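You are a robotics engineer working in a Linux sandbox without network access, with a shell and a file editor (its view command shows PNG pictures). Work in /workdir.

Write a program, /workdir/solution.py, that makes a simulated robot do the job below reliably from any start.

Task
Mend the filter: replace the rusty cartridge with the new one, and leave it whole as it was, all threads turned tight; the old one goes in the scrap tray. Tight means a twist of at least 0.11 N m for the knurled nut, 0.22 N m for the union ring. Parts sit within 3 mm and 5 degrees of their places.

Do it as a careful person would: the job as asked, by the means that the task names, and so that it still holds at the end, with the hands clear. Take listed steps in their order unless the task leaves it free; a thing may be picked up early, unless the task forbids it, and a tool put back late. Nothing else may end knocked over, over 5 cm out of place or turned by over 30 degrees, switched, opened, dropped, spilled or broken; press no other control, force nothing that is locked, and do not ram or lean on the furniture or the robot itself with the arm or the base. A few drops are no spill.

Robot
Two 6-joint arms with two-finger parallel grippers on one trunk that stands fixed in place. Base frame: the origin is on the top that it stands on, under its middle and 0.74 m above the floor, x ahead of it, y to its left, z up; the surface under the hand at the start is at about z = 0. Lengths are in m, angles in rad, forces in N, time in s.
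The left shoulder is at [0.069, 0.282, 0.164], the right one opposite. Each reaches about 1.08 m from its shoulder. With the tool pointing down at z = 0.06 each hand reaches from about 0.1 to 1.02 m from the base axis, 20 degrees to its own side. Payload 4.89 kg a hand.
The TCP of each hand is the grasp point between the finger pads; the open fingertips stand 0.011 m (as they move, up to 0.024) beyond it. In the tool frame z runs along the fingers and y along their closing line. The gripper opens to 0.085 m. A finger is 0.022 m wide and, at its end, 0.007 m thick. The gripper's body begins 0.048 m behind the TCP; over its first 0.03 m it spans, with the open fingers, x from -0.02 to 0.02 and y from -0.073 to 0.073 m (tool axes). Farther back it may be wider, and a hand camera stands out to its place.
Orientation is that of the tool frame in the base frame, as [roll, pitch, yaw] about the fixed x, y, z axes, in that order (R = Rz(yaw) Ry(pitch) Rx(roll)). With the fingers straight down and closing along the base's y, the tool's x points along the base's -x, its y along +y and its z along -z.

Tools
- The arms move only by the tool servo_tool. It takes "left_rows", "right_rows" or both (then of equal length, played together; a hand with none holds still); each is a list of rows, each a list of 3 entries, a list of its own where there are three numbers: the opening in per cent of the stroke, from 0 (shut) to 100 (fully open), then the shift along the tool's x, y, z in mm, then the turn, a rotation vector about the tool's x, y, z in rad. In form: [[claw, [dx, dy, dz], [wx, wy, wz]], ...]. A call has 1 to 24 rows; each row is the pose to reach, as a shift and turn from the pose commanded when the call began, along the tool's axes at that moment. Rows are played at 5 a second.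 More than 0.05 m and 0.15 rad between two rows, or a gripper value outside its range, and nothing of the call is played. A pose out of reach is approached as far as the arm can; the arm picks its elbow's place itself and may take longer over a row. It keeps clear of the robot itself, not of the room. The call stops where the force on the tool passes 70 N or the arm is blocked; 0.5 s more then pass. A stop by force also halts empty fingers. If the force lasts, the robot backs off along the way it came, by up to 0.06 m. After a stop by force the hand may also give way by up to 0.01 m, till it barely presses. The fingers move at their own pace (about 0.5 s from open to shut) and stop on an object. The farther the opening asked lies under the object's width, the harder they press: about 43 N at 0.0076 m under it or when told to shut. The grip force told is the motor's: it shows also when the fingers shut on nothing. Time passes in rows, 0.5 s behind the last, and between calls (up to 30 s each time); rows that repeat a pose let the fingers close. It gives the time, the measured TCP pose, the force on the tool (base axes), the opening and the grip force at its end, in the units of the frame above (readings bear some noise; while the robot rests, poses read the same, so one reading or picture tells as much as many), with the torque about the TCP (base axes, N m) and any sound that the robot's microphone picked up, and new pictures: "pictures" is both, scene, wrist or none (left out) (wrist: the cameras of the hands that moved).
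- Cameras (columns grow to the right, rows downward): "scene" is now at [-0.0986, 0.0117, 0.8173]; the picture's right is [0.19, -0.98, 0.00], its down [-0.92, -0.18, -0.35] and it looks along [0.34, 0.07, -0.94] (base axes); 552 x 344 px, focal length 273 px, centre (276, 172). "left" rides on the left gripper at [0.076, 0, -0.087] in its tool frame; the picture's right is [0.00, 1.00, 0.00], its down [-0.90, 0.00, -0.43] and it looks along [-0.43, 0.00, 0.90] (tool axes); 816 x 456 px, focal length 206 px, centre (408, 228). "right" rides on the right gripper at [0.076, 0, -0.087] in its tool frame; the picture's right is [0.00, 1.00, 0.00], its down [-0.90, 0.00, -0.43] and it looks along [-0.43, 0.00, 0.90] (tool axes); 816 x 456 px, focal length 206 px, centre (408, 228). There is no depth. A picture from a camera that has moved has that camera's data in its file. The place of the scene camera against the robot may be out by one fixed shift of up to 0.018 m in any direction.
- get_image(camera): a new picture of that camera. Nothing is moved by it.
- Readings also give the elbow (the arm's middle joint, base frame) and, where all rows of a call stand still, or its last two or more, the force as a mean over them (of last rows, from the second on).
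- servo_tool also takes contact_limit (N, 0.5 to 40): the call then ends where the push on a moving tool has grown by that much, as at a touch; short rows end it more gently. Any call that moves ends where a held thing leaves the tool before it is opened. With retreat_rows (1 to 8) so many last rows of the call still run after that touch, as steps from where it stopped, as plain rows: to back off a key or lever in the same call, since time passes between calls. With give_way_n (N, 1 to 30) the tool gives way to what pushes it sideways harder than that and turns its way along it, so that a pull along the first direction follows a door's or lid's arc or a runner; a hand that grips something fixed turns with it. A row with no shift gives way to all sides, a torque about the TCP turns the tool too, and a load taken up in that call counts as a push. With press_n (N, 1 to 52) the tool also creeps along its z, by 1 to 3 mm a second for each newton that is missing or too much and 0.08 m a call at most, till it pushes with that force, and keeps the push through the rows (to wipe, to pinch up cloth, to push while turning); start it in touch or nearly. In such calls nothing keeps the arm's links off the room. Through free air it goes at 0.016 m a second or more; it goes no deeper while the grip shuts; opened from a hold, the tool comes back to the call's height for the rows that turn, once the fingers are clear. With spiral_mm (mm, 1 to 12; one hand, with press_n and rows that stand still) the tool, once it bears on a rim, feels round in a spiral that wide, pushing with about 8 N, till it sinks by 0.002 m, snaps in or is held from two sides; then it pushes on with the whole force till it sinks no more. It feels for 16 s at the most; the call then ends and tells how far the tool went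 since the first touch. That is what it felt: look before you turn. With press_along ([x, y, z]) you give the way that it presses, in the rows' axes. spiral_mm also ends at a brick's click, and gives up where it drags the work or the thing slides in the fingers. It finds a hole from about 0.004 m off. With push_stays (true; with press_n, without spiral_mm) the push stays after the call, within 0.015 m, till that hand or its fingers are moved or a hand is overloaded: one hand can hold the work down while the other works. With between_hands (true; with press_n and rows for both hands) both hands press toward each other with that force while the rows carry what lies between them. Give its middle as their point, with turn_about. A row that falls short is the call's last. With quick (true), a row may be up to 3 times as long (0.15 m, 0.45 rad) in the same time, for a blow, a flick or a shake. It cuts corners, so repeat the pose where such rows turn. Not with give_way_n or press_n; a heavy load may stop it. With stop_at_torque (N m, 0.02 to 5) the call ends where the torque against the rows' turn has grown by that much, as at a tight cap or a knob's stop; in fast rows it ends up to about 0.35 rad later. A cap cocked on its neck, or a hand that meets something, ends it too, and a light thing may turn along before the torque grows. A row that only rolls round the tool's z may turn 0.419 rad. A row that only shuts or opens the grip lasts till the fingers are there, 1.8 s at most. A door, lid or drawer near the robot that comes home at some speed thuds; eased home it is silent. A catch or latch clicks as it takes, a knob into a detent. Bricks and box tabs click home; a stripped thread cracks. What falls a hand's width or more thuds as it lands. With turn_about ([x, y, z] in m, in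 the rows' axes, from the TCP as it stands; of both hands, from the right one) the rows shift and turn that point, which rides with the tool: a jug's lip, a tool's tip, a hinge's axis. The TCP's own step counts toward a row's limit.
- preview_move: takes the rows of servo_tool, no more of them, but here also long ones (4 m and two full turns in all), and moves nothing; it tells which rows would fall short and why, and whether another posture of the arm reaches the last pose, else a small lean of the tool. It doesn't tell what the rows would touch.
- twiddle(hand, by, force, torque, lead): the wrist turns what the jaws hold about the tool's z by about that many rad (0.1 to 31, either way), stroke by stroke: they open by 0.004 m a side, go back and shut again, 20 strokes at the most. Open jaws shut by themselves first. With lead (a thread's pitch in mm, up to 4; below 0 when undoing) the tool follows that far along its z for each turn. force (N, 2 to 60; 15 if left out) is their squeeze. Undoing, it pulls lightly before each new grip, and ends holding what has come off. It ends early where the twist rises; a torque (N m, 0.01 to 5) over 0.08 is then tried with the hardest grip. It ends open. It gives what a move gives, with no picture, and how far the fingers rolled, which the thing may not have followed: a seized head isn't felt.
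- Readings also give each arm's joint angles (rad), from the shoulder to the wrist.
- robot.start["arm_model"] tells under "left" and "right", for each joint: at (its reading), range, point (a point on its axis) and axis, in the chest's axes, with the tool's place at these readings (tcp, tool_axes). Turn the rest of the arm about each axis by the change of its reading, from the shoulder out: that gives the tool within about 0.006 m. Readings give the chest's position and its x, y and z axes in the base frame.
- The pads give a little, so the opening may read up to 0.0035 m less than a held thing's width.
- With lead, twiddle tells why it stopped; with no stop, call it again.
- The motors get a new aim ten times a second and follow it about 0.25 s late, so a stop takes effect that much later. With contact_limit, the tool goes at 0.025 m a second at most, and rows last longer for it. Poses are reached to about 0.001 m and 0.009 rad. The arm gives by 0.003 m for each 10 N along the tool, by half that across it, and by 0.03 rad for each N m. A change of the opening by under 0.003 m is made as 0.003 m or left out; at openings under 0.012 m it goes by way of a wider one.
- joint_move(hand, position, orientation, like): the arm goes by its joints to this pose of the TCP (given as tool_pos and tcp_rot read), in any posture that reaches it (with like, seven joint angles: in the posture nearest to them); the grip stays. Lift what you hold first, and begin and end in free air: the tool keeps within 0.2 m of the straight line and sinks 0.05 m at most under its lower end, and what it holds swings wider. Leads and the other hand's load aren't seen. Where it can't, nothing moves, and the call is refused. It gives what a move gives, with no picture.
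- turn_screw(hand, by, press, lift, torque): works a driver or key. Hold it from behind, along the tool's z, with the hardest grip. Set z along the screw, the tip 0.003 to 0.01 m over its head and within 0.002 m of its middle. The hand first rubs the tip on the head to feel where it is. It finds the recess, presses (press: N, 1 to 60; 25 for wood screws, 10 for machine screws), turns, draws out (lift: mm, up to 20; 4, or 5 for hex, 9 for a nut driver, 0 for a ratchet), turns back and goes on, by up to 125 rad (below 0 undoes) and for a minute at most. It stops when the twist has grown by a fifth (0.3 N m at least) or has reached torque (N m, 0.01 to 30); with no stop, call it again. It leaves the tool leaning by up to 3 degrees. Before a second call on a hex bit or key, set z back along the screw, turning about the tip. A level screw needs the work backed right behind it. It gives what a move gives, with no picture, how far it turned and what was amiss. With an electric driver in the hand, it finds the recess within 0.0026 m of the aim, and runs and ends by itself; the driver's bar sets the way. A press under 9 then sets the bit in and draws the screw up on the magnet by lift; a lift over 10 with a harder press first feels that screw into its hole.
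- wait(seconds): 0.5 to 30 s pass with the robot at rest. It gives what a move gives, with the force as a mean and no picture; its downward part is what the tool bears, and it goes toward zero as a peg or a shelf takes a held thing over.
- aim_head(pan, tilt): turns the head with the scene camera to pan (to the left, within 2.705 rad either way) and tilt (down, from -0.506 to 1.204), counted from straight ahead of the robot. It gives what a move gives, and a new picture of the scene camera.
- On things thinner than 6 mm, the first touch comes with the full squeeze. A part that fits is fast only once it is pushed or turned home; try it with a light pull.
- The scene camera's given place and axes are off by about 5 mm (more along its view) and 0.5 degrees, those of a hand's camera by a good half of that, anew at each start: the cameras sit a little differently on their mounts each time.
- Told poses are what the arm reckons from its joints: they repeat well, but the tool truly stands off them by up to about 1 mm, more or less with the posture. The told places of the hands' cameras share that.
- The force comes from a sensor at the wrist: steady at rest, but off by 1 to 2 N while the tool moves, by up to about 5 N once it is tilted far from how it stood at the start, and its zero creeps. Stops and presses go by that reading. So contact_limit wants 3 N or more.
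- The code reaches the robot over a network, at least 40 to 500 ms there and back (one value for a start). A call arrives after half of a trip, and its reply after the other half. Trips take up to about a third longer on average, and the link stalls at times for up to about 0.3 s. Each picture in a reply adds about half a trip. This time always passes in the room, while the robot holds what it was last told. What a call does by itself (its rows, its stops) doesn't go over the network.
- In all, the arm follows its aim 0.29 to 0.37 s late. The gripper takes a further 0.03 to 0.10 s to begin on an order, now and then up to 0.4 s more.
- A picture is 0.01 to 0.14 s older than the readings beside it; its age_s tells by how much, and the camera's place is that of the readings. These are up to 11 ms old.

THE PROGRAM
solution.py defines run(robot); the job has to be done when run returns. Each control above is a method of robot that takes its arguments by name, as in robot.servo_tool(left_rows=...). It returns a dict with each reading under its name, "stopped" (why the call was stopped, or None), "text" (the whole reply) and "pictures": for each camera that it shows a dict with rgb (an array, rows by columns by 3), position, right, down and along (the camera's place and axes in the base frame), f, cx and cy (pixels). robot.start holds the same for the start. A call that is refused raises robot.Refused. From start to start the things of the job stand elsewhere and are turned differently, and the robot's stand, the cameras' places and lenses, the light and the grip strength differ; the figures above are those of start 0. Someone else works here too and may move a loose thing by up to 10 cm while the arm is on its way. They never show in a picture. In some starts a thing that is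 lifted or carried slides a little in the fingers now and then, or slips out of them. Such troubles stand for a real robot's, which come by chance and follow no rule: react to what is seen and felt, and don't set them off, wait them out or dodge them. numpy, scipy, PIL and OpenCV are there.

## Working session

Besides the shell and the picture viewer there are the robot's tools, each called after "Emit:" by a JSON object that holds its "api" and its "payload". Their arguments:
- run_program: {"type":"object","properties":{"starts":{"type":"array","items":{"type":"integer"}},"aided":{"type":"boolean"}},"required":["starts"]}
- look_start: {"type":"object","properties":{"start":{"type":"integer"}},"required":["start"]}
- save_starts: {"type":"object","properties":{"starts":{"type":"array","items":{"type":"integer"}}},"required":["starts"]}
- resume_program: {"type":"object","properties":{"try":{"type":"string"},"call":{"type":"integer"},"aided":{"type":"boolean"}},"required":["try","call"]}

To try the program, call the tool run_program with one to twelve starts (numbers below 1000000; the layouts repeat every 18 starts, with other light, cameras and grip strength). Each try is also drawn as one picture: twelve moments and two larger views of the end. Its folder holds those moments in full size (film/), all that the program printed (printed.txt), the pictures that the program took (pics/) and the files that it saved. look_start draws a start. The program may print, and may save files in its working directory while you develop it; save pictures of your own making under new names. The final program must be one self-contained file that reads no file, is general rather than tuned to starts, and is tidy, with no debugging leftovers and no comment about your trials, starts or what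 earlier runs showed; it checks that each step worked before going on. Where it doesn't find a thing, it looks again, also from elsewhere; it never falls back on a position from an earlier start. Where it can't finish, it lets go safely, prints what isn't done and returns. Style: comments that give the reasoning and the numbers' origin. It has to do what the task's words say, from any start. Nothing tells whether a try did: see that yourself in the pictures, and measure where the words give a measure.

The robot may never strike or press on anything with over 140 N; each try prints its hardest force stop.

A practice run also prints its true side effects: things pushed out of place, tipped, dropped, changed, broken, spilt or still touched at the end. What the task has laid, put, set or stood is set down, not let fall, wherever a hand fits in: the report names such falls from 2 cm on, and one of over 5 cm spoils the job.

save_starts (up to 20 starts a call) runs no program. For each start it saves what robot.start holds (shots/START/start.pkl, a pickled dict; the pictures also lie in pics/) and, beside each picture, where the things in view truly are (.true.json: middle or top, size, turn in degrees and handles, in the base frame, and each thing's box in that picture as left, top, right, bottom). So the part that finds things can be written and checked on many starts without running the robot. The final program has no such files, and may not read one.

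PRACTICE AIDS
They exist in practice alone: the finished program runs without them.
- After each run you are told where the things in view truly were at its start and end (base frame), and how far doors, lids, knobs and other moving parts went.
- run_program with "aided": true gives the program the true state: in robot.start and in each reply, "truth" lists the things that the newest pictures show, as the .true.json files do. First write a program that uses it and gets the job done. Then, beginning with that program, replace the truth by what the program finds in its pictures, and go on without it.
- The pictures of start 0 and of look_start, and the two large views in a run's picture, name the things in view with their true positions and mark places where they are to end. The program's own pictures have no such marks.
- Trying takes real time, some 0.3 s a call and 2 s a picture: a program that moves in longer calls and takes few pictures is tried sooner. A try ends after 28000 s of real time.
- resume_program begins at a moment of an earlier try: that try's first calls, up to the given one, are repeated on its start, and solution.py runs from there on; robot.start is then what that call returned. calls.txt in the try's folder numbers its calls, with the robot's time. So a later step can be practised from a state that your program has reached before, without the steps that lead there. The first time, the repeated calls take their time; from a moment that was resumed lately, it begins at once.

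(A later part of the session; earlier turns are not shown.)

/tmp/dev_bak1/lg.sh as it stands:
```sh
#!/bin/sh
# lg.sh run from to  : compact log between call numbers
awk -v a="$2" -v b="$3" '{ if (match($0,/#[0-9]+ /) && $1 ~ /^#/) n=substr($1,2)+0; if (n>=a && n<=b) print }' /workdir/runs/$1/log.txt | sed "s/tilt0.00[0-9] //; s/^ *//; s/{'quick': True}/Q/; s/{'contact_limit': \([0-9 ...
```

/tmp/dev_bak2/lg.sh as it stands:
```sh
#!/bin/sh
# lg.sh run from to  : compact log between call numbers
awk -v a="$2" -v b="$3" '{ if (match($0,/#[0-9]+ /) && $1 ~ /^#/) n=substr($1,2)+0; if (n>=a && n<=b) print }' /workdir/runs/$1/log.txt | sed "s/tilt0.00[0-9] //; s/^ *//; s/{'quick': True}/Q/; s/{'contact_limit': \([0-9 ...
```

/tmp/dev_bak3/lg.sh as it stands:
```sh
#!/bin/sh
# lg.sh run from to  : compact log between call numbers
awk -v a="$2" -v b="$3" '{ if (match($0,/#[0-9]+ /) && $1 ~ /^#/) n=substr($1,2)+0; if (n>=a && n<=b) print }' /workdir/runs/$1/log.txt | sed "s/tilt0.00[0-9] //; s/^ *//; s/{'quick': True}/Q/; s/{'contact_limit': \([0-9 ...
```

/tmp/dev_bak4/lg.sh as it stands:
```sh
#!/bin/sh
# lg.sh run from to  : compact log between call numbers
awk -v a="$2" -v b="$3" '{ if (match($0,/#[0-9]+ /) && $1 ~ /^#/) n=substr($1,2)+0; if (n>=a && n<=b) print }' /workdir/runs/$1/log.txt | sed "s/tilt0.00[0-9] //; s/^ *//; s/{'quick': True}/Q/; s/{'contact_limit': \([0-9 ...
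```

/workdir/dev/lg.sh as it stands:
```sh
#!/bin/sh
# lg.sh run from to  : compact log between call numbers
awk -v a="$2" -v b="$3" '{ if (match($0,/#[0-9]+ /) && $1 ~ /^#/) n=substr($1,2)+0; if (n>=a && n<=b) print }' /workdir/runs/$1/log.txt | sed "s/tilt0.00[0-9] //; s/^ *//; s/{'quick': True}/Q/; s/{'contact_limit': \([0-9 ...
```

Emit:
{"api": "run_program", "payload": {"starts": [0,3,4,5,6,15,7,13,11,10,12,16], "aided": true}}

```text
start 0: the program ran to its end; ended at 691 s after 350 calls; force stops 0; side effects: sf cartridge is still touched; sf bowl was dropped, not set down; picture: runs/024_start0/film.png
truly, at the start (base frame, m): new cartridge middle [0.227, -0.025, 0.038], turned -11.0 degrees; end disc middle [0.19, 0.15, 0.15], turned -90.0 degrees; filter bowl middle [0.19, 0.15, 0.122], turned -90.0 degrees; knurled nut middle [0.19, 0.15, 0.161], turned -90.0 degrees; union ring middle [0.19, 0.15, 0.065], turned -90.0 degrees; rusty cartridge middle [0.19, 0.15, 0.109], turned -90.0 degrees; scrap tray top [0.21, -0.18, 0.004], turned -90.0 degrees; leaflet middle [0.436, 0.163, 0.133], turned -87.0 degrees
truly, at the end (base frame, m): new cartridge middle [0.223, -0.036, 0.038], turned -10.0 degrees; end disc middle [0.19, 0.15, 0.15], turned -90.0 degrees; filter bowl middle [0.263, -0.02, 0.026], turned 65.0 degrees; knurled nut middle [0.19, 0.15, 0.161], turned -90.0 degrees; union ring middle [0.232, 0.006, 0.029], turned 48.0 degrees; rusty cartridge middle [0.19, 0.15, 0.109], turned -90.0 degrees; scrap tray top [0.21, -0.18, 0.004], turned -90.0 degrees; scrap tray middle [0.21, -0.18, 0.013], turned -90.0 degrees; leaflet middle [0.437, 0.162, 0.133], turned -86.0 degrees
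#98 bowl fell [254 47 56] tilt 0 ring [254 47 9] 0 -> 17s 4 47 9] 0 
#114 bowl fell [251 59 56] tilt 0 ring [251 59 9] 0 -> 17s 1 59 9] 0 
#131 bowl fell [253 59 56] tilt 0 ring [253 60 9] 0 -> 18s 3 60 9] 0 
#148 bowl fell [257 65 56] tilt 0 ring [256 64 9] 0 -> 14s 6 64 9] 0 
#162 bowl fell [274 -4 27] tilt 96 ring [250 6 29] 90 -> 103s -175 9] 0 
#350 STUCK too many setbacks [263 -20 26] tilt 95 ring [232 6 29] 90 ['#232 the fingers did not close on the bowl.', '#248 the hand met something on its way to the bowl.', '#266 the fingers did not close on the bowl.', '#282 the hand met something on its way to the bowl.', '#300 the fingers did not close on the bowl.', '#316 the hand met something on its way to the bowl.', '#334 the fingers did not close on the bowl.', '#350 the hand met something on its way to the bowl.']
end #350 t=690

start 3: the program ran to its end; ended at 481 s after 261 calls; force stops 0; side effects: sf cartridge is still touched; sf bowl was dropped, not set down; picture: runs/024_start3/film.png
truly, at the start (base frame, m): new cartridge middle [0.277, -0.047, 0.038], turned -71.0 degrees; end disc middle [0.19, 0.15, 0.15], turned -90.0 degrees; filter bowl middle [0.19, 0.15, 0.122], turned -90.0 degrees; knurled nut middle [0.19, 0.15, 0.161], turned -90.0 degrees; union ring middle [0.19, 0.15, 0.065], turned -90.0 degrees; rusty cartridge middle [0.19, 0.15, 0.109], turned -90.0 degrees; scrap tray top [0.21, -0.18, 0.004], turned -90.0 degrees; leaflet middle [0.409, 0.264, 0.133], turned -109.0 degrees
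truly, at the end (base frame, m): new cartridge middle [0.277, -0.048, 0.037], turned -71.0 degrees; end disc middle [0.19, 0.15, 0.15], turned -90.0 degrees; filter bowl middle [0.301, -0.012, 0.025], turned 64.0 degrees; knurled nut middle [0.19, 0.15, 0.161], turned -90.0 degrees; union ring middle [0.265, 0.03, 0.029], turned 42.0 degrees; rusty cartridge middle [0.19, 0.15, 0.109], turned -90.0 degrees; scrap tray top [0.21, -0.18, 0.004], turned -90.0 degrees; scrap tray middle [0.21, -0.18, 0.013], turned -90.0 degrees; leaflet middle [0.41, 0.265, 0.133], turned -109.0 degrees
#94 bowl fell [407 -78 56] tilt 0 ring [407 -78 9] 0 -> 19s  -78 9] 0 
#109 bowl fell [390 -57 56] tilt 0 ring [390 -57 9] 0 -> 21s  -57 9] 0 
#261 STUCK too many setbacks [301 -12 25] tilt 94 ring [265 30 29] 92 ['#143 the hand met something on its way to the bowl.', '#159 the hand met something on its way to the bowl.', '#177 the fingers did not close on the bowl.', '#193 the hand met something on its way to the bowl.', '#211 the fingers did not close on the bowl.', '#227 the hand met something on its way to the bowl.', '#245 the fingers did not close on the bowl.', '#261 the hand met something on its way to the bowl.']
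end #261 t=481

start 4: the program ran to its end; ended at 579 s after 291 calls; force stops 0; side effects: none; picture: runs/024_start4/film.png
truly, at the start (base frame, m): new cartridge middle [0.257, 0.015, 0.038], turned -138.0 degrees; end disc middle [0.19, 0.1, 0.15], turned -90.0 degrees; filter bowl middle [0.19, 0.1, 0.122], turned -90.0 degrees; knurled nut middle [0.19, 0.1, 0.161], turned -90.0 degrees; union ring middle [0.19, 0.1, 0.065], turned -90.0 degrees; rusty cartridge middle [0.19, 0.1, 0.109], turned -90.0 degrees; scrap tray top [0.137, -0.104, 0.004], turned 2.0 degrees; leaflet middle [0.412, 0.178, 0.133], turned -85.0 degrees
truly, at the end (base frame, m): new cartridge middle [0.245, 0.017, 0.038], turned 122.0 degrees; union ring middle [0.023, 0.29, 0.009], turned -53.0 degrees; scrap tray top [0.147, -0.102, 0.004], turned 2.0 degrees; leaflet middle [0.412, 0.178, 0.133], turned -85.0 degrees; scrap tray middle [0.147, -0.102, 0.013], turned 2.0 degrees
#113 bowl fell [290 -70 25] tilt 94 ring [310 -25 29] 90 -> 120s -165 9] 0 ['#131 the bowl has slipped from the fingers.']
#291 STUCK too many setbacks [299 -125 24] tilt 92 ring [23 290 9] 180 ['#220 the fingers did not close on the bowl.', '#231 the fingers did not close on the bowl.', '#241 the fingers did not close on the bowl.', '#251 the fingers did not close on the bowl.', '#261 the fingers did not close on the bowl.', '#271 the fingers did not close on the bowl.', '#281 the fingers did not close on the bowl.', '#291 the fingers did not close on the bowl.']
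end #291 t=579

start 5: the program ran to its end; ended at 626 s after 331 calls; force stops 0; side effects: sf bowl was dropped, not set down; picture: runs/024_start5/film.png
truly, at the start (base frame, m): new cartridge middle [0.054, -0.092, 0.038], turned 110.0 degrees; end disc middle [0.19, 0.05, 0.15], turned -90.0 degrees; filter bowl middle [0.19, 0.05, 0.122], turned -90.0 degrees; knurled nut middle [0.19, 0.05, 0.161], turned -90.0 degrees; union ring middle [0.19, 0.05, 0.065], turned -90.0 degrees; rusty cartridge middle [0.19, 0.05, 0.109], turned -90.0 degrees; scrap tray top [0.21, -0.28, 0.004], turned -90.0 degrees; leaflet middle [0.505, 0.078, 0.133], turned -75.0 degrees
truly, at the end (base frame, m): new cartridge middle [0.054, -0.092, 0.038], turned 110.0 degrees; end disc middle [0.19, 0.05, 0.15], turned -90.0 degrees; filter bowl middle [0.31, -0.081, 0.056], turned -69.0 degrees; knurled nut middle [0.19, 0.05, 0.161], turned -90.0 degrees; union ring middle [0.31, -0.081, 0.009], turned -15.0 degrees; rusty cartridge middle [0.19, 0.05, 0.109], turned -90.0 degrees; scrap tray top [0.21, -0.28, 0.004], turned -90.0 degrees; leaflet middle [0.505, 0.078, 0.133], turned -75.0 degrees; scrap tray middle [0.21, -0.28, 0.013], turned -90.0 degrees
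#94 bowl fell [320 -25 25] tilt 94 ring [274 -9 29] 90 -> 96s  -81 9] 0 
#150 bowl fell [324 -25 25] tilt 95 ring [278 -12 29] 90 -> 94s  -81 9] 0 
#202 bowl fell [320 -141 25] tilt 94 ring [304 -93 29] 90 -> 74s  -91 9] 0 
#243 bowl fell [262 -29 56] tilt 0 ring [262 -29 9] 0 -> 20s  -29 9] 0 
#259 bowl fell [265 -26 56] tilt 0 ring [265 -26 9] 0 -> 19s  -26 9] 0 
#274 bowl fell [320 -17 25] tilt 95 ring [274 -6 29] 90 -> 93s  -81 9] 0 
end #331 t=626

start 6: the program ran to its end; ended at 563 s after 311 calls; force stops 0; side effects: none; picture: runs/024_start6/film.png
truly, at the start (base frame, m): new cartridge middle [0.196, -0.003, 0.038], turned -21.0 degrees; end disc middle [0.19, 0.15, 0.15], turned -90.0 degrees; filter bowl middle [0.19, 0.15, 0.122], turned -90.0 degrees; knurled nut middle [0.19, 0.15, 0.161], turned -90.0 degrees; union ring middle [0.19, 0.15, 0.065], turned -90.0 degrees; rusty cartridge middle [0.19, 0.15, 0.109], turned -90.0 degrees; scrap tray top [0.165, -0.129, 0.004], turned 158.0 degrees; leaflet middle [0.479, 0.144, 0.133], turned -71.0 degrees
truly, at the end (base frame, m): new cartridge middle [0.196, -0.003, 0.038], turned -21.0 degrees; end disc middle [0.19, 0.15, 0.15], turned -90.0 degrees; filter bowl middle [0.363, 0.128, 0.025], turned 22.0 degrees; knurled nut middle [0.19, 0.15, 0.161], turned -90.0 degrees; union ring middle [0.345, 0.173, 0.029], turned 25.0 degrees; rusty cartridge middle [0.19, 0.15, 0.109], turned -90.0 degrees; leaflet middle [0.482, 0.145, 0.133], turned -71.0 degrees; scrap tray middle [0.165, -0.129, 0.013], turned 158.0 degrees
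#142 bowl fell [313 31 56] tilt 0 ring [313 32 9] 0 -> 16s 3 32 9] 0 
#157 bowl fell [314 32 56] tilt 0 ring [314 32 9] 0 -> 16s 4 32 9] 0 
#174 bowl fell [316 33 56] tilt 0 ring [317 34 9] 0 -> 13s 6 34 9] 0 
#311 STUCK too many setbacks [363 128 25] tilt 95 ring [345 173 29] 90 ['#203 the fingers did not close on the bowl.', '#219 the fingers did not close on the bowl.', '#235 the fingers did not close on the bowl.', '#251 the fingers did not close on the bowl.', '#265 the hand met something on its way to the bowl.', '#281 the fingers did not close on the bowl.', '#295 the hand met something on its way to the bowl.', '#311 the fingers did not close on the bowl.']
end #311 t=562

start 15: the program ran to its end; ended at 664 s after 348 calls; force stops 0; side effects: sf bowl was dropped, not set down; picture: runs/024_start15/film.png
truly, at the start (base frame, m): new cartridge middle [0.078, 0.138, 0.038], turned -15.0 degrees; end disc middle [0.19, 0.15, 0.15], turned -90.0 degrees; filter bowl middle [0.19, 0.15, 0.122], turned -90.0 degrees; knurled nut middle [0.19, 0.15, 0.161], turned -90.0 degrees; union ring middle [0.19, 0.15, 0.065], turned -90.0 degrees; rusty cartridge middle [0.19, 0.15, 0.109], turned -90.0 degrees; scrap tray top [0.246, 0.006, 0.004], turned 5.0 degrees; leaflet middle [0.489, 0.049, 0.133], turned -83.0 degrees; scrap tray middle [0.246, 0.006, 0.013], turned 5.0 degrees
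truly, at the end (base frame, m): new cartridge middle [0.078, 0.138, 0.038], turned -15.0 degrees; end disc middle [0.19, 0.15, 0.15], turned -90.0 degrees; filter bowl middle [0.27, -0.161, 0.056], turned 59.0 degrees; knurled nut middle [0.19, 0.15, 0.161], turned -90.0 degrees; union ring middle [0.27, -0.161, 0.009], turned 59.0 degrees; rusty cartridge middle [0.19, 0.15, 0.109], turned -90.0 degrees; scrap tray top [0.247, 0.005, 0.004], turned 5.0 degrees; scrap tray middle [0.247, 0.005, 0.013], turned 5.0 degrees; leaflet middle [0.492, 0.048, 0.133], turned -83.0 degrees
#94 bowl fell [358 129 25] tilt 94 ring [368 78 29] 90 -> 264s -150 9] 0 ['#109 the hand met something on its way to the bowl.', '#124 the hand met something on its way to the bowl.', '#139 the hand met something on its way to the bowl.', '#153 the hand met something on its way to the bowl.', '#168 the hand met something on its way to the bowl.', '#184 the hand met something on its way to the bowl.']
#239 bowl fell [270 30 39] tilt 107 ring [260 63 49] 107 -> 96s -170 9] 0 
#293 bowl fell [239 29 41] tilt 78 ring [250 -2 34] 86 -> 88s -155 9] 0 
end #348 t=664

start 7: the program ran to its end; ended at 817 s after 452 calls; force stops 0; side effects: none; picture: runs/024_start7/film.png
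truly, at the start (base frame, m): new cartridge middle [0.121, 0.226, 0.038], turned -33.0 degrees; end disc middle [0.09, 0.15, 0.15], turned -90.0 degrees; filter bowl middle [0.09, 0.15, 0.122], turned -90.0 degrees; knurled nut middle [0.09, 0.15, 0.161], turned -90.0 degrees; union ring middle [0.09, 0.15, 0.065], turned -90.0 degrees; rusty cartridge middle [0.09, 0.15, 0.109], turned -90.0 degrees; scrap tray top [0.153, -0.035, 0.004], turned -167.0 degrees; leaflet middle [0.397, 0.116, 0.133], turned -90.0 degrees
truly, at the end (base frame, m): new cartridge middle [0.121, 0.226, 0.038], turned -33.0 degrees; end disc middle [0.232, 0.222, 0.005], turned 40.0 degrees; filter bowl middle [0.253, 0.125, 0.056], turned -132.0 degrees; knurled nut middle [0.27, -0.179, 0.006], turned -112.0 degrees; union ring middle [0.254, 0.126, 0.009], turned -78.0 degrees; rusty cartridge middle [0.189, 0.079, 0.038], turned -114.0 degrees; scrap tray top [0.153, -0.035, 0.004], turned -167.0 degrees; scrap tray middle [0.153, -0.035, 0.013], turned -167.0 degrees; leaflet middle [0.397, 0.116, 0.133], turned -90.0 degrees
#184 rusty fell [124 57 38] tilt 0 -> 15s 8] tilt 0 
#199 rusty fell [192 101 15] tilt 90 -> 283s  tilt 180 ['#216 the hand met something on its way to the rusty cart', '#232 the hand met something on its way to the rusty cart', '#343 the rusty cartridge has slipped from the fingers.']
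#358 rusty fell [184 138 38] tilt 180 -> 17s  tilt 180 
#373 rusty fell [177 140 15] tilt 90 -> 120s 8] tilt 0 ['#392 the rusty cartridge has slipped from the fingers.']
end #452 t=817

start 13: the program ran to its end; ended at 2813 s after 1553 calls; force stops 0; side effects: none; picture: runs/024_start13/film.png
truly, at the start (base frame, m): new cartridge middle [0.216, -0.094, 0.038], turned 38.0 degrees; end disc middle [0.19, 0.1, 0.15], turned -90.0 degrees; filter bowl middle [0.19, 0.1, 0.122], turned -90.0 degrees; knurled nut middle [0.19, 0.1, 0.161], turned -90.0 degrees; union ring middle [0.19, 0.1, 0.065], turned -90.0 degrees; rusty cartridge middle [0.19, 0.1, 0.109], turned -90.0 degrees; scrap tray top [0.21, -0.23, 0.004], turned -90.0 degrees; leaflet middle [0.434, 0.057, 0.133], turned -106.0 degrees
truly, at the end (base frame, m): new cartridge middle [0.29, 0.239, 0.015], turned 12.0 degrees; end disc middle [0.19, 0.1, 0.15], turned -90.0 degrees; filter bowl middle [0.19, 0.1, 0.122], turned -90.0 degrees; knurled nut middle [0.19, 0.1, 0.161], turned -90.0 degrees; union ring middle [0.19, 0.1, 0.065], turned -90.0 degrees; rusty cartridge middle [0.19, 0.1, 0.109], turned -90.0 degrees; scrap tray top [0.21, -0.23, 0.004], turned -90.0 degrees; leaflet middle [0.435, 0.057, 0.133], turned -106.0 degrees
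#23 new fell [141 -56 15] tilt 90 -> 52s  tilt 179 
#1553 STUCK too many setbacks [290 239 15] tilt 90 ['#251 the new cartridge could not be taken.', '#437 the new cartridge could not be taken.', '#623 the new cartridge could not be taken.', '#809 the new cartridge could not be taken.', '#995 the new cartridge could not be taken.', '#1181 the new cartridge could not be taken.', '#1367 the new cartridge could not be taken.', '#1553 the new cartridge could not be taken.']
end #1553 t=2813

start 11: the program ran to its end; ended at 492 s after 277 calls; force stops 0; side effects: none; picture: runs/024_start11/film.png
truly, at the start (base frame, m): new cartridge middle [0.067, -0.095, 0.038], turned -63.0 degrees; end disc middle [0.19, 0.05, 0.15], turned -90.0 degrees; filter bowl middle [0.19, 0.05, 0.122], turned -90.0 degrees; knurled nut middle [0.19, 0.05, 0.161], turned -90.0 degrees; union ring middle [0.19, 0.05, 0.065], turned -90.0 degrees; rusty cartridge middle [0.19, 0.05, 0.109], turned -90.0 degrees; scrap tray top [0.21, -0.28, 0.004], turned -90.0 degrees; leaflet middle [0.441, -0.028, 0.133], turned -74.0 degrees
truly, at the end (base frame, m): new cartridge middle [0.251, -0.1, 0.038], turned 127.0 degrees; end disc middle [0.19, 0.05, 0.15], turned -90.0 degrees; filter bowl middle [0.19, 0.05, 0.122], turned -90.0 degrees; knurled nut middle [0.19, 0.05, 0.161], turned -90.0 degrees; union ring middle [0.19, 0.05, 0.065], turned -90.0 degrees; rusty cartridge middle [0.19, 0.05, 0.109], turned -90.0 degrees; scrap tray top [0.21, -0.28, 0.004], turned -90.0 degrees; leaflet middle [0.441, -0.028, 0.133], turned -74.0 degrees; scrap tray middle [0.21, -0.28, 0.013], turned -90.0 degrees
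#24 new fell [67 -96 38] tilt 0 -> 46s 8] tilt 0 
#54 new fell [242 -155 15] tilt 90 -> 93s  tilt 180 
#108 new fell [251 -158 15] tilt 90 -> 91s 8] tilt 0 
#160 new fell [226 -44 38] tilt 0 -> 11s 8] tilt 0 
#172 new fell [269 -13 15] tilt 90 -> 122s 8] tilt 0 ['#206 the fingers did not close on the new cartridge.']
#240 new fell [268 -80 15] tilt 90 -> 53s 8] tilt 0 
end #277 t=492

start 10: the program ran to its end; ended at 805 s after 441 calls; force stops 0; side effects: none; picture: runs/024_start10/film.png
truly, at the start (base frame, m): new cartridge middle [0.118, 0.159, 0.038], turned -134.0 degrees; end disc middle [0.19, 0.15, 0.15], turned -90.0 degrees; filter bowl middle [0.19, 0.15, 0.122], turned -90.0 degrees; knurled nut middle [0.19, 0.15, 0.161], turned -90.0 degrees; union ring middle [0.19, 0.15, 0.065], turned -90.0 degrees; rusty cartridge middle [0.19, 0.15, 0.109], turned -90.0 degrees; scrap tray top [0.21, -0.18, 0.004], turned -90.0 degrees; leaflet middle [0.453, 0.218, 0.133], turned -93.0 degrees
truly, at the end (base frame, m): new cartridge middle [0.118, 0.159, 0.038], turned -134.0 degrees; end disc middle [0.37, -0.08, 0.005], turned 156.0 degrees; filter bowl middle [0.25, 0.0, 0.056], turned -83.0 degrees; knurled nut middle [0.29, 0.16, 0.006], turned -136.0 degrees; union ring middle [0.249, -0.001, 0.009], turned -20.0 degrees; rusty cartridge middle [0.19, 0.15, 0.109], turned -90.0 degrees; scrap tray top [0.21, -0.18, 0.004], turned -90.0 degrees; scrap tray middle [0.21, -0.18, 0.013], turned -90.0 degrees; leaflet middle [0.453, 0.218, 0.133], turned -93.0 degrees
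#161 disc fell [325 -22 5] tilt 0 -> 15s 5] tilt 0 
#173 disc fell [270 82 5] tilt 0 -> 18s 5] tilt 0 
#190 disc fell [227 118 15] tilt 0 -> 50s 5] tilt 0 
#220 disc fell [276 42 5] tilt 0 -> 50s 5] tilt 0 
#250 disc fell [324 -70 5] tilt 180 -> 17s  tilt 180 
#264 disc fell [321 -70 5] tilt 180 -> 20s  tilt 180 
#281 disc fell [304 -45 5] tilt 180 -> 63s  tilt 180 
#320 disc fell [276 48 5] tilt 180 -> 51s  tilt 180 
#351 disc fell [366 -72 34] tilt 180 -> 16s  tilt 180 
#366 disc fell [336 -31 5] tilt 180 -> 14s  tilt 180 
#379 disc fell [335 -42 5] tilt 0 -> 19s 5] tilt 0 
#396 disc fell [316 -14 5] tilt 0 -> 60s 5] tilt 0 
end #441 t=805

start 12: the program ran to its end; ended at 819 s after 379 calls; force stops 0; side effects: sf bowl was dropped, not set down; picture: runs/024_start12/film.png
truly, at the start (base frame, m): new cartridge middle [0.048, 0.163, 0.038], turned -155.0 degrees; end disc middle [0.19, 0.15, 0.15], turned -90.0 degrees; filter bowl middle [0.19, 0.15, 0.122], turned -90.0 degrees; knurled nut middle [0.19, 0.15, 0.161], turned -90.0 degrees; union ring middle [0.19, 0.15, 0.065], turned -90.0 degrees; rusty cartridge middle [0.19, 0.15, 0.109], turned -90.0 degrees; scrap tray top [0.169, -0.105, 0.004], turned 91.0 degrees; leaflet middle [0.447, 0.17, 0.133], turned -106.0 degrees
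truly, at the end (base frame, m): new cartridge middle [0.048, 0.163, 0.038], turned -155.0 degrees; end disc middle [0.19, 0.15, 0.15], turned -90.0 degrees; filter bowl middle [0.35, -0.14, 0.056], turned -120.0 degrees; knurled nut middle [0.19, 0.15, 0.161], turned -90.0 degrees; union ring middle [0.35, -0.14, 0.009], turned -85.0 degrees; rusty cartridge middle [0.19, 0.15, 0.109], turned -90.0 degrees; scrap tray top [0.154, -0.088, 0.004], turned 76.0 degrees; scrap tray middle [0.154, -0.088, 0.013], turned 76.0 degrees; leaflet middle [0.448, 0.17, 0.133], turned -106.0 degrees
#95 bowl fell [246 46 56] tilt 0 ring [246 47 9] 0 -> 26s 6 47 9] 0 
#113 bowl fell [257 54 56] tilt 0 ring [256 54 9] 0 -> 24s 6 54 9] 0 
#128 bowl fell [255 58 56] tilt 0 ring [255 57 9] 0 -> 23s 5 57 9] 0 
#145 bowl fell [255 57 56] tilt 0 ring [255 57 9] 0 -> 25s 5 57 9] 0 
#161 bowl fell [251 65 56] tilt 0 ring [251 65 9] 0 -> 25s 1 65 9] 0 
#177 bowl fell [253 67 56] tilt 0 ring [253 67 9] 0 -> 28s 3 67 9] 0 
#196 bowl fell [257 68 56] tilt 0 ring [257 68 9] 0 -> 20s 7 68 9] 0 
#211 bowl fell [216 -1 26] tilt 96 ring [198 18 29] 90 -> 365s -130 9] 0 ['#229 the fingers did not close on the bowl.', '#248 the fingers did not close on the bowl.', '#266 the hand met something on its way to the bowl.', '#282 the fingers did not close on the bowl.', '#300 the hand met something on its way to the bowl.', '#318 the fingers did not close on the bowl.']
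end #379 t=819

start 16: the program ran to its end; ended at 701 s after 348 calls; force stops 0; side effects: none; picture: runs/024_start16/film.png
truly, at the start (base frame, m): new cartridge middle [0.077, 0.067, 0.038], turned 69.0 degrees; end disc middle [0.14, 0.15, 0.15], turned -90.0 degrees; filter bowl middle [0.14, 0.15, 0.122], turned -90.0 degrees; knurled nut middle [0.14, 0.15, 0.161], turned -90.0 degrees; union ring middle [0.14, 0.15, 0.065], turned -90.0 degrees; rusty cartridge middle [0.14, 0.15, 0.109], turned -90.0 degrees; scrap tray top [0.13, -0.077, 0.004], turned 83.0 degrees; leaflet middle [0.394, 0.267, 0.133], turned -69.0 degrees; scrap tray middle [0.13, -0.077, 0.013], turned 83.0 degrees
truly, at the end (base frame, m): new cartridge middle [0.077, 0.067, 0.038], turned 69.0 degrees; end disc middle [0.14, 0.15, 0.151], turned -91.0 degrees; filter bowl middle [0.31, -0.058, 0.056], turned -88.0 degrees; knurled nut middle [0.348, 0.088, 0.011], turned -178.0 degrees; union ring middle [0.309, -0.058, 0.009], turned -46.0 degrees; rusty cartridge middle [0.14, 0.151, 0.109], turned -91.0 degrees; scrap tray top [0.13, -0.077, 0.004], turned 83.0 degrees; leaflet middle [0.399, 0.272, 0.133], turned -68.0 degrees; scrap tray middle [0.13, -0.077, 0.013], turned 83.0 degrees
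#131 nut fell [212 108 6] tilt 0 -> 21s 7] tilt 0 
#148 nut fell [200 81 6] tilt 180 -> 21s  tilt 180 
#163 nut fell [208 38 6] tilt 0 -> 18s 6] tilt 0 
#178 nut fell [208 40 6] tilt 0 -> 24s 6] tilt 0 
#197 nut fell [217 48 6] tilt 0 -> 20s 6] tilt 0 
#348 STUCK too many setbacks [348 88 11] tilt 90 ['#236 the knurled nut has slipped from the fingers.', '#252 the hand met something on its way to the knurled nu', '#268 the hand met something on its way to the knurled nu', '#284 the hand met something on its way to the knurled nu', '#300 the hand met something on its way to the knurled nu', '#316 the hand met something on its way to the knurled nu', '#332 the hand met something on its way to the knurled nu', '#348 the hand met something on its way to the knurled nu']
end #348 t=700
```

```bash
cd /workdir; f(){ dev/lg.sh $1 $2 $3 200 | grep -v 'picture\|^score\|on_filter\|^locate\|Q p\|^fetch\|^recover\|^take_st\|^!!\|new cartr' | head -$4; }; f 024_start3 125 212 75
```

```text
slide -> -0.0120 
#126 t246.1 r1  p[391.7 -56.5 124.8] yaw1.506 w43.7/27 F[0.0 -0.1 -1.2] Tz-0.010 
INJECT drop at row 10 [239.9 98.3 308.1]
#128 t251.5 r1  p[214.6 123.9 314.8] yaw1.496 w33.5/0 F[-0.2 0.3 -0.7] Tz0.000 
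#129 t252.5 r1  p[214.6 124.0 314.8] yaw1.496 w33.5/0 F[0.2 0.3 -0.8] Tz-0.010 
= bowl [265.0 30.4 29.4] 1.43 LYING [-0.71 0.71 0.00] err [-0.0 0.4 0.4] (truth#131 tilt 92)
stand_clear(bowl)
= bowl [264.3 29.3 29.4] 1.27 LYING [-0.71 0.71 0.00] err [-0.7 -0.7 0.4] (truth#141 tilt 92)
leaning_grip(bowl) -> (([294.4 -0.7 40.3],-0.7854,0.3927,0.0660),0.3927,1) 
#143 t276.1 r24 CL5 p[294.6 -0.4 90.0] yaw-0.784 tilt0.394 w65.7/0 F[-0.5 0.7 -0.4] Tz0.040 STOP13 changed by as much as was asked; the commanded pose now lies on the row's line, as far along as the t
>> Setback: the hand met something on its way to the bowl.
#144 t278.1 r6  p[294.0 -0.8 250.0] yaw-0.782 tilt0.393 w65.7/0 F[-0.9 0.2 -1.1] Tz0.050 
#145 t279.4 r3  p[294.3 -0.8 249.8] yaw-0.786 w65.7/0 F[0.1 0.3 -0.3] Tz0.000 
= bowl [265.2 30.2 29.4] 1.42 LYING [-0.71 0.71 0.00] err [0.2 0.2 0.4] (truth#147 tilt 92)
stand_clear(bowl)
= bowl [264.6 29.4 29.4] 1.27 LYING [-0.71 0.71 0.00] err [-0.4 -0.6 0.4] (truth#157 tilt 92)
leaning_grip(bowl) -> (([294.6 -0.7 40.3],2.3562,-0.3927,0.0660),-0.3927,-1) 
#159 t303.0 r24 CL5 p[294.6 -0.8 90.4] yaw2.355 tilt0.394 w65.7/0 F[-1.3 0.9 0.1] Tz0.060 STOP13 changed by as much as was asked; the commanded pose now lies on the row's line, as far along as the too
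>> Setback: the hand met something on its way to the bowl.
#160 t304.9 r6  p[294.8 -1.0 250.2] yaw2.356 tilt0.394 w65.7/0 F[-0.5 -0.2 -0.9] Tz0.060 
#161 t306.3 r3  p[294.6 -1.0 250.4] yaw2.356 w65.7/0 F[-0.1 0.0 -0.4] Tz-0.010 
= bowl [265.2 30.3 29.4] 1.43 LYING [-0.71 0.71 0.00] err [0.2 0.3 0.4] (truth#163 tilt 92)
stand_clear(bowl)
= bowl [264.4 29.4 29.4] 1.28 LYING [-0.71 0.71 0.00] err [-0.6 -0.6 0.4] (truth#173 tilt 92)
leaning_grip(bowl) -> (([231.2 62.7 41.2],-0.7854,0.0000,0.0660),0.0000,-1) 
#175 t332.9 r24 CL5 p[231.4 62.9 49.7] yaw-0.786 w65.7/0 F[0.2 0.5 0.3] Tz0.000 
#176 t334.2 r3 CL5 p[231.3 61.9 41.8] yaw-0.786 w65.7/0 F[-1.3 -1.1 1.5] Tz-0.010 
#177 t335.6 r2  p[231.1 62.8 40.3] yaw-0.786 w33.5/0 F[0.2 -0.1 -0.1] Tz0.010 
>> Setback: the fingers did not close on the bowl.
#178 t337.7 r7  p[230.9 62.4 250.0] yaw-0.786 w33.5/0 F[-0.1 -0.1 -0.3] Tz-0.010 
#179 t338.6 r1  p[231.0 62.5 249.9] yaw-0.786 w33.5/0 F[-0.3 0.0 -0.3] Tz-0.010 
= bowl [265.5 29.9 29.4] 1.42 LYING [-0.71 0.71 0.00] err [0.5 -0.1 0.4] (truth#181 tilt 92)
stand_clear(bowl)
= bowl [264.4 29.5 29.4] 1.27 LYING [-0.71 0.71 0.00] err [-0.6 -0.5 0.4] (truth#191 tilt 92)
leaning_grip(bowl) -> (([294.5 -0.6 40.3],-0.7854,0.3927,0.0660),0.3927,1) 
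#193 t364.4 r24 CL5 p[294.6 -0.2 89.6] yaw-0.784 tilt0.396 w66.7/0 F[-0.8 1.3 0.3] Tz0.020 STOP13 changed by as much as was asked; the commanded pose now lies on the row's line, as far along as the to
>> Setback: the hand met something on its way to the bowl.
#194 t366.3 r6  p[294.2 -0.9 250.4] yaw-0.783 tilt0.394 w66.7/0 F[-0.7 0.2 -0.9] Tz0.050 
#195 t367.7 r3  p[294.2 -0.5 250.5] yaw-0.782 w66.7/0 F[0.2 0.3 -0.6] Tz0.010 
= bowl [264.9 30.0 29.4] 1.43 LYING [-0.71 0.71 0.00] err [-0.1 0.0 0.4] (truth#197 tilt 92)
stand_clear(bowl)
= bowl [264.5 29.3 29.4] 1.27 LYING [-0.71 0.71 0.00] err [-0.5 -0.7 0.4] (truth#207 tilt 92)
leaning_grip(bowl) -> (([231.3 62.5 41.2],2.3562,0.0000,0.0660),0.0000,1) 
#209 t393.6 r24 CL5 p[231.5 62.7 50.4] yaw2.358 w66.7/0 F[0.2 0.2 0.0] Tz0.000 
#210 t395.0 r3 CL5 p[231.7 62.9 45.8] yaw2.358 w66.7/0 F[0.0 -0.4 0.1] Tz-0.010 STOP3 changed by as much as was asked; the commanded pose now lies on the row's line, as far along as the tool got
#211 t396.3 r2  p[231.7 61.9 44.9] yaw2.358 w33.5/0 F[0.3 -0.2 -0.3] Tz0.000 
>> Setback: the fingers did not close on the bowl.
#212 t398.4 r7  p[231.1 61.8 249.4] yaw2.358 w33.5/0 F[-0.1 0.3 -0.6] Tz0.000 
```

```bash
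cd /workdir; f(){ dev/lg.sh $1 $2 $3 170 | grep -v 'picture\|^score\|on_filter\|^locate\|^fetch\|^recover\|^take_st\|^!!' | head -$4; }; f 024_start13 52 108 70 | grep -v 'p\[.* 2[12][0-9]\.[0-9]\]'; echo; f 024_start4 122 133 30;  f 024_start4 186 212 40 | grep -v 'p\[.* 2[12][0-9]\.[0-9]\]'
```

```text
#52 t87.2 r2  p[292.1 229.9 74.2] yaw1.603 w29.2/31 F[0.3 0.7 1.2] Tz0.000 
slide(new cartridge)
slide -> 0.0006 
#54 t88.2 r1  p[292.5 230.0 103.9] yaw1.603 w29.2/31 F[0.6 0.6 0.2] Tz-0.010 
INJECT drop at row 6 [272.1 204.0 271.1]
#55 t91.8 r13 Q p[251.3 178.2 272.5] yaw1.622 w19.2/0 F[0.5 -0.3 0.3] Tz0.000  heard: thud
#56 t92.7 r1  p[251.3 178.2 272.4] yaw1.622 w19.2/0 F[1.0 0.0 0.5] Tz0.000 
#57 t93.6 r1  p[251.3 178.3 272.4] yaw1.622 w19.2/0 F[0.7 -0.1 0.7] Tz0.010 
#58 t95.1 r3 Q p[190.2 100.7 239.8] yaw1.569 w60.4/0 F[0.5 0.8 0.5] Tz0.000 
= new cartridge [323.9 230.5 15.0] 0.59 LYING [-0.97 0.26 0.00] err [-15.1 6.5 0.0] (truth#59 tilt 90)
#60 t100.7 r10 Q p[239.6 -79.9 339.8] yaw-0.002 w60.4/0 F[0.7 0.4 0.5] Tz0.000 
= new cartridge [346.1 226.2 15.0] 0.62 LYING [1.00 0.00 0.00] err [7.1 2.2 0.0] (truth#61 tilt 90)
#62 t106.1 r6 Q p[240.0 140.8 339.7] yaw0.002 w60.4/0 F[0.6 0.1 -0.2] Tz-0.010 
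= new cartridge [341.6 222.6 26.9] 0.69 LYING [0.91 -0.24 0.34] err [2.6 -1.4 11.9] (truth#63 tilt 90)
#64 t112.7 r11 Q p[160.0 100.3 339.7] yaw-3.140 w60.4/0 F[0.9 0.4 0.7] Tz0.000 
#66 t116.3 r7 Q p[158.7 -150.1 339.8] yaw3.140 w60.4/0 F[0.1 0.6 -0.2] Tz0.000 
#68 t120.6 r11 Q p[400.1 -200.0 340.8] yaw-0.007 w60.4/0 F[0.5 0.2 0.2] Tz0.000 
#70 t125.0 r6 Q p[359.8 0.4 340.4] yaw1.575 w60.4/0 F[0.5 -0.2 -0.1] Tz-0.020 
= new cartridge [340.8 212.2 35.6] 0.73 LYING [-0.66 -0.38 0.64] err [1.8 -11.8 20.6] (truth#71 tilt 90)
stand_clear(new cartridge)
= new cartridge [339.3 224.9 15.0] 0.62 LYING [-0.97 0.26 0.00] err [0.3 0.9 0.0] (truth#79 tilt 90)
leaning_grip(new cartridge) -> (([334.3 226.3 27.9],2.8798,-0.3927,0.0517),-0.3927,1) 
#80 t143.8 r6 Q p[334.1 226.3 108.2] yaw2.878 tilt0.391 w51.2/0 F[0.5 0.6 0.8] Tz-0.050 
#81 t149.3 r24 CL5 p[334.4 226.9 37.1] yaw2.876 tilt0.396 w51.2/0 F[1.0 0.5 1.2] Tz-0.030 
#82 t150.6 r3 CL5 p[334.4 226.9 28.1] yaw2.876 tilt0.396 w51.2/0 F[0.8 1.2 0.4] Tz-0.080 
#83 t151.7 r2  p[334.2 226.2 28.1] yaw2.876 tilt0.388 w29.2/32 F[0.7 1.2 0.6] Tz-0.060 
#84 t152.8 r2  p[334.0 225.8 68.0] yaw2.876 tilt0.388 w29.2/32 F[0.8 0.5 0.2] Tz-0.050 
free_spot(new cartridge) -> [290.0 240.0 0.0] 
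#85 t155.6 r10 Q p[290.1 239.8 110.2] yaw1.769 tilt0.389 w29.2/32 F[0.2 0.5 0.5] Tz-0.050 
lower([290.0 240.0 0.0])
#86 t160.8 r24 CL4 p[290.8 239.9 27.8] yaw1.771 tilt0.389 w29.2/32 F[0.9 1.1 1.3] Tz-0.070 STOP23 changed by as much as was asked; the commanded pose now lies on the row'
#87 t162.1 r2  p[290.9 239.9 27.8] yaw1.771 tilt0.389 w52.4/0 F[0.8 1.0 0.6] Tz-0.060 
#88 t164.4 r8  p[290.2 240.3 250.0] yaw1.763 tilt0.395 w52.4/0 F[0.2 1.1 0.3] Tz-0.050 
#89 t165.8 r3  p[290.1 240.0 250.3] yaw1.761 w52.4/0 F[0.8 0.3 -0.3] Tz0.000 
stand_clear(new cartridge)
= new cartridge [291.3 235.5 15.0] 0.87 LYING [-0.26 0.97 0.00] err [0.3 0.5 0.0] (truth#97 tilt 90)
leaning_grip(new cartridge) -> (([291.3 235.5 28.5],1.8326,0.0000,0.0517),0.0000,1) 
#98 t177.9 r6 Q p[291.4 236.1 108.8] yaw1.833 w52.4/0 F[0.8 0.4 0.5] Tz0.010 
#99 t183.4 r24 CL5 p[291.1 235.4 37.3] yaw1.835 w52.4/0 F[0.5 0.8 0.7] Tz0.010 
#100 t184.7 r3 CL5 p[290.9 235.6 28.4] yaw1.835 w52.4/0 F[0.3 0.0 1.4] Tz0.000 
#101 t186.0 r2  p[290.8 235.6 28.3] yaw1.835 w29.2/31 F[0.2 -0.3 1.3] Tz0.000 
#102 t187.1 r2  p[291.0 235.6 68.5] yaw1.835 w29.2/32 F[0.5 0.5 -0.5] Tz0.000 
free_spot(new cartridge) -> [290.0 240.0 0.0] 
#103 t188.3 r2 Q p[290.5 239.8 110.2] yaw1.761 w29.2/32 F[0.4 0.0 0.0] Tz0.000 
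lower([290.0 240.0 0.0])
#104 t193.5 r24 CL4 p[290.3 240.6 28.2] yaw1.761 w29.2/32 F[0.4 0.4 2.2] Tz0.010 STOP23 changed by as much as was asked; the commanded pose now lies on the row's line, as
#105 t194.8 r2  p[290.3 239.6 28.2] yaw1.761 w52.0/0 F[0.6 0.3 1.4] Tz-0.010 
#106 t197.1 r8  p[290.1 240.5 249.8] yaw1.761 w52.0/0 F[0.2 -0.3 0.6] Tz0.000 
#107 t198.0 r1  p[290.1 240.5 250.0] yaw1.761 w52.0/0 F[0.5 -0.3 0.1] Tz0.000 
stand_clear(new cartridge)

#122 t233.6 r6 Q p[308.7 -27.4 220.3] yaw1.505 w60.8/0 F[0.1 0.4 0.4] Tz0.010 
#124 t235.7 r6 Q p[308.7 -27.2 220.2] yaw3.076 w60.8/0 F[0.1 1.3 0.1] Tz0.020 
= bowl [309.7 -24.2 29.4] 1.16 LYING [0.50 0.87 0.00] err [-0.3 0.8 0.4] (truth#125 tilt 90)
leaning_grip(bowl) -> (([286.2 -65.0 41.2],1.0472,0.0000,0.0660),0.0000,-1) 
#126 t238.6 r7 Q p[286.6 -65.0 120.5] yaw1.042 w66.9/0 F[0.7 1.0 -0.2] Tz0.020 
#127 t244.2 r24 CL5 p[286.1 -64.9 50.3] yaw1.046 w66.9/0 F[0.3 0.2 0.9] Tz0.020 
#128 t245.5 r3 CL5 p[286.4 -64.9 41.0] yaw1.046 w66.9/0 F[0.6 -0.4 0.8] Tz0.030 
#129 t246.6 r2  p[286.5 -64.8 41.2] yaw1.046 w44.1/31 F[0.4 0.4 0.9] Tz0.030 
#130 t247.8 r2  p[285.9 -65.1 81.6] yaw1.046 w44.1/32 F[0.3 1.1 -0.4] Tz0.000 
free_spot(bowl) -> [310.0 -160.0 0.0] 
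#131 t249.3 r16 Q p[286.3 -65.5 224.6] yaw1.046 w33.6/0 F[0.2 0.8 0.0] Tz0.000 STOP5 the held thing left the tool; the commanded pose is now the measured one heard: thud
>> Setback: the bowl has slipped from the fingers.
#132 t250.2 r1  p[285.8 -65.9 250.0] yaw1.046 w33.6/0 F[0.1 0.7 0.1] Tz-0.020 
#133 t251.2 r1  p[285.9 -65.8 249.9] yaw1.046 w33.6/0 F[0.1 0.5 0.3] Tz-0.020 
#186 t347.4 r1  p[188.1 99.5 320.3] yaw1.644 w34.4/0 F[-0.3 0.2 -0.1] Tz0.010 
#187 t348.3 r1  p[188.1 100.6 321.2] yaw1.644 w34.4/0 F[-0.4 0.7 0.4] Tz0.000 
#188 t349.6 r3 Q p[188.8 99.3 239.3] yaw1.574 w60.4/0 F[0.0 0.7 0.4] Tz0.040 
= bowl [88.0 9.6 29.4] 1.35 LYING [-0.26 0.97 0.00] err [-2.0 0.6 -0.6] (truth#189 tilt 93)
= new cartridge [244.2 16.3 37.5] 1.00  err [-0.8 -0.7 -0.5] (truth#189 tilt 0)
stand_clear(bowl)
= bowl [89.0 10.1 29.4] 0.98 LYING [-0.26 0.97 0.00] err [-1.0 1.1 -0.6] (truth#197 tilt 93)
leaning_grip(bowl) -> (([101.2 -35.3 41.2],1.8326,0.0000,0.0660),0.0000,-1) 
#198 t364.2 r6 Q p[100.7 -35.3 120.9] yaw1.833 w66.3/0 F[0.2 0.6 0.6] Tz0.030 
#199 t369.8 r24 CL5 p[100.8 -35.6 50.1] yaw1.837 w66.3/0 F[0.3 0.7 1.1] Tz0.030 
#200 t371.1 r3 CL5 p[101.2 -35.3 41.9] yaw1.837 w66.3/0 F[0.0 1.1 2.6] Tz0.040 
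#201 t372.3 r2  p[101.9 -34.6 46.2] yaw1.830 w44.8/34 F[0.6 1.4 15.5] Tz0.020 
#202 t373.4 r2  p[101.1 -36.1 80.9] yaw1.830 w44.8/34 F[0.1 0.5 -0.3] Tz0.010 
free_spot(bowl) -> [310.0 -160.0 0.0] 
#203 t378.2 r20 Q p[309.5 -160.5 139.2] yaw1.864 w44.8/34 F[0.0 0.7 0.2] Tz0.030  heard: thud
lower([310.0 -160.0 0.0])
#204 t384.0 r24 CL4 p[310.2 -159.5 45.0] yaw1.865 w44.5/33 F[-0.2 0.0 1.3] Tz0.010 
#205 t385.3 r7 CL4 p[310.0 -160.1 39.5] yaw1.865 w44.1/32 F[-0.4 0.6 -0.1] Tz0.030 STOP4 changed by as much as was asked; the commanded pose now lies on the row's line, a
#206 t386.6 r2  p[310.0 -160.0 39.5] yaw1.865 w65.9/0 F[-0.2 0.5 0.0] Tz0.010 
#207 t389.0 r8  p[310.0 -159.9 250.1] yaw1.865 w65.9/0 F[-0.1 0.8 -0.6] Tz0.020 
#208 t390.0 r1  p[310.0 -159.8 249.7] yaw1.865 w65.9/0 F[-0.2 1.1 -0.2] Tz0.010 
stand_clear(bowl)
```

```bash
cd /workdir; for m in nut disc new rusty bowl; do echo "$m: total $(cat runs/0{19,20,22,23,24}_*/printed.txt 2>/dev/null | grep -c " $m fell") lying $(cat runs/0{19,20,22,23,24}_*/printed.txt 2>/dev/null| grep " $m fell" | grep -c 'fell \[[^]]*\] tilt \([2-9][0-9]\|1[0-5][0-9]\) ')"; done; grep -H STUCK runs/0{17,19,20,22,23,24}_*/printed.txt | cut -c1-190; grep -H 'nut fell.*tilt \([2-9][0-9]\|1[0-5][0-9]\) ->' runs/0*/printed.txt | cut -c1-200
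```

```text
nut: total 31 lying 1
disc: total 12 lying 0
new: total 17 lying 10
rusty: total 14 lying 8
bowl: total 40 lying 14
runs/017_start11/printed.txt:#224 STUCK too many setbacks [100 115 428] tilt 0 ['#216 the arm was stopped (out of reach).', '#218 the arm was stopped (out of reach).', '#219 the arm was stop
runs/017_start4/printed.txt:#138 STUCK too many setbacks [273 64 28] tilt 98 ring [259 73 29] 90 ['#124 the arm was stopped (out of reach).', '#126 the arm was stopped (out of reach).', '#12
runs/017_start5/printed.txt:#304 STUCK too many setbacks [268 -35 29] tilt 97 ring [266 -32 29] 90 ['#154 the fingers did not close on the bowl.', '#190 the fingers did not close on the bowl
runs/017_start8/printed.txt:#152 STUCK the knurled nut is nowhere to be seen [-1498 -2146 -728] tilt 90 
runs/023_start13/printed.txt:#501 STUCK too many setbacks [135 365 6] tilt 180 ['#372 the hand met something on its way to the knurled nu', '#403 the hand fell short of its goal.', '#404 the
runs/023_start15/printed.txt:#303 STUCK too many setbacks [263 28 39] tilt 107 ring [244 63 50] 110 ['#178 the fingers did not close on the bowl.', '#196 the fingers did not close on the bow
runs/023_start3/printed.txt:#343 STUCK too many setbacks [112 309 26] tilt 96 ring [79 302 30] 90 ['#276 the hand fell short of its goal.', '#285 the hand fell short of its goal.', '#295 the
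runs/023_start4/printed.txt:#210 STUCK too many setbacks [31 81 25] tilt 94 ring [67 45 29] 90 ['#127 the hand fell short of its goal.', '#131 the hand fell short of its goal.', '#144 the ha
runs/023_start6/printed.txt:#450 STUCK too many setbacks [100 165 30] tilt 100 ring [155 157 40] 98 ['#324 the fingers did not close on the bowl.', '#342 the fingers did not close on the bow
runs/024_start0/printed.txt:#350 STUCK too many setbacks [263 -20 26] tilt 95 ring [232 6 29] 90 ['#232 the fingers did not close on the bowl.', '#248 the hand met something on its way to th
runs/024_start13/printed.txt:#1553 STUCK too many setbacks [290 239 15] tilt 90 ['#251 the new cartridge could not be taken.', '#437 the new cartridge could not be taken.', '#623 the new car
runs/024_start16/printed.txt:#348 STUCK too many setbacks [348 88 11] tilt 90 ['#236 the knurled nut has slipped from the fingers.', '#252 the hand met something on its way to the knurled nu
runs/024_start3/printed.txt:#261 STUCK too many setbacks [301 -12 25] tilt 94 ring [265 30 29] 92 ['#143 the hand met something on its way to the bowl.', '#159 the hand met something on its 
runs/024_start4/printed.txt:#291 STUCK too many setbacks [299 -125 24] tilt 92 ring [23 290 9] 180 ['#220 the fingers did not close on the bowl.', '#231 the fingers did not close on the bowl
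runs/024_start6/printed.txt:#311 STUCK too many setbacks [363 128 25] tilt 95 ring [345 173 29] 90 ['#203 the fingers did not close on the bowl.', '#219 the fingers did not close on the bowl
runs/023_start16/printed.txt:#278 nut fell [274 120 12] tilt 90 -> 97s  tilt 180 
```

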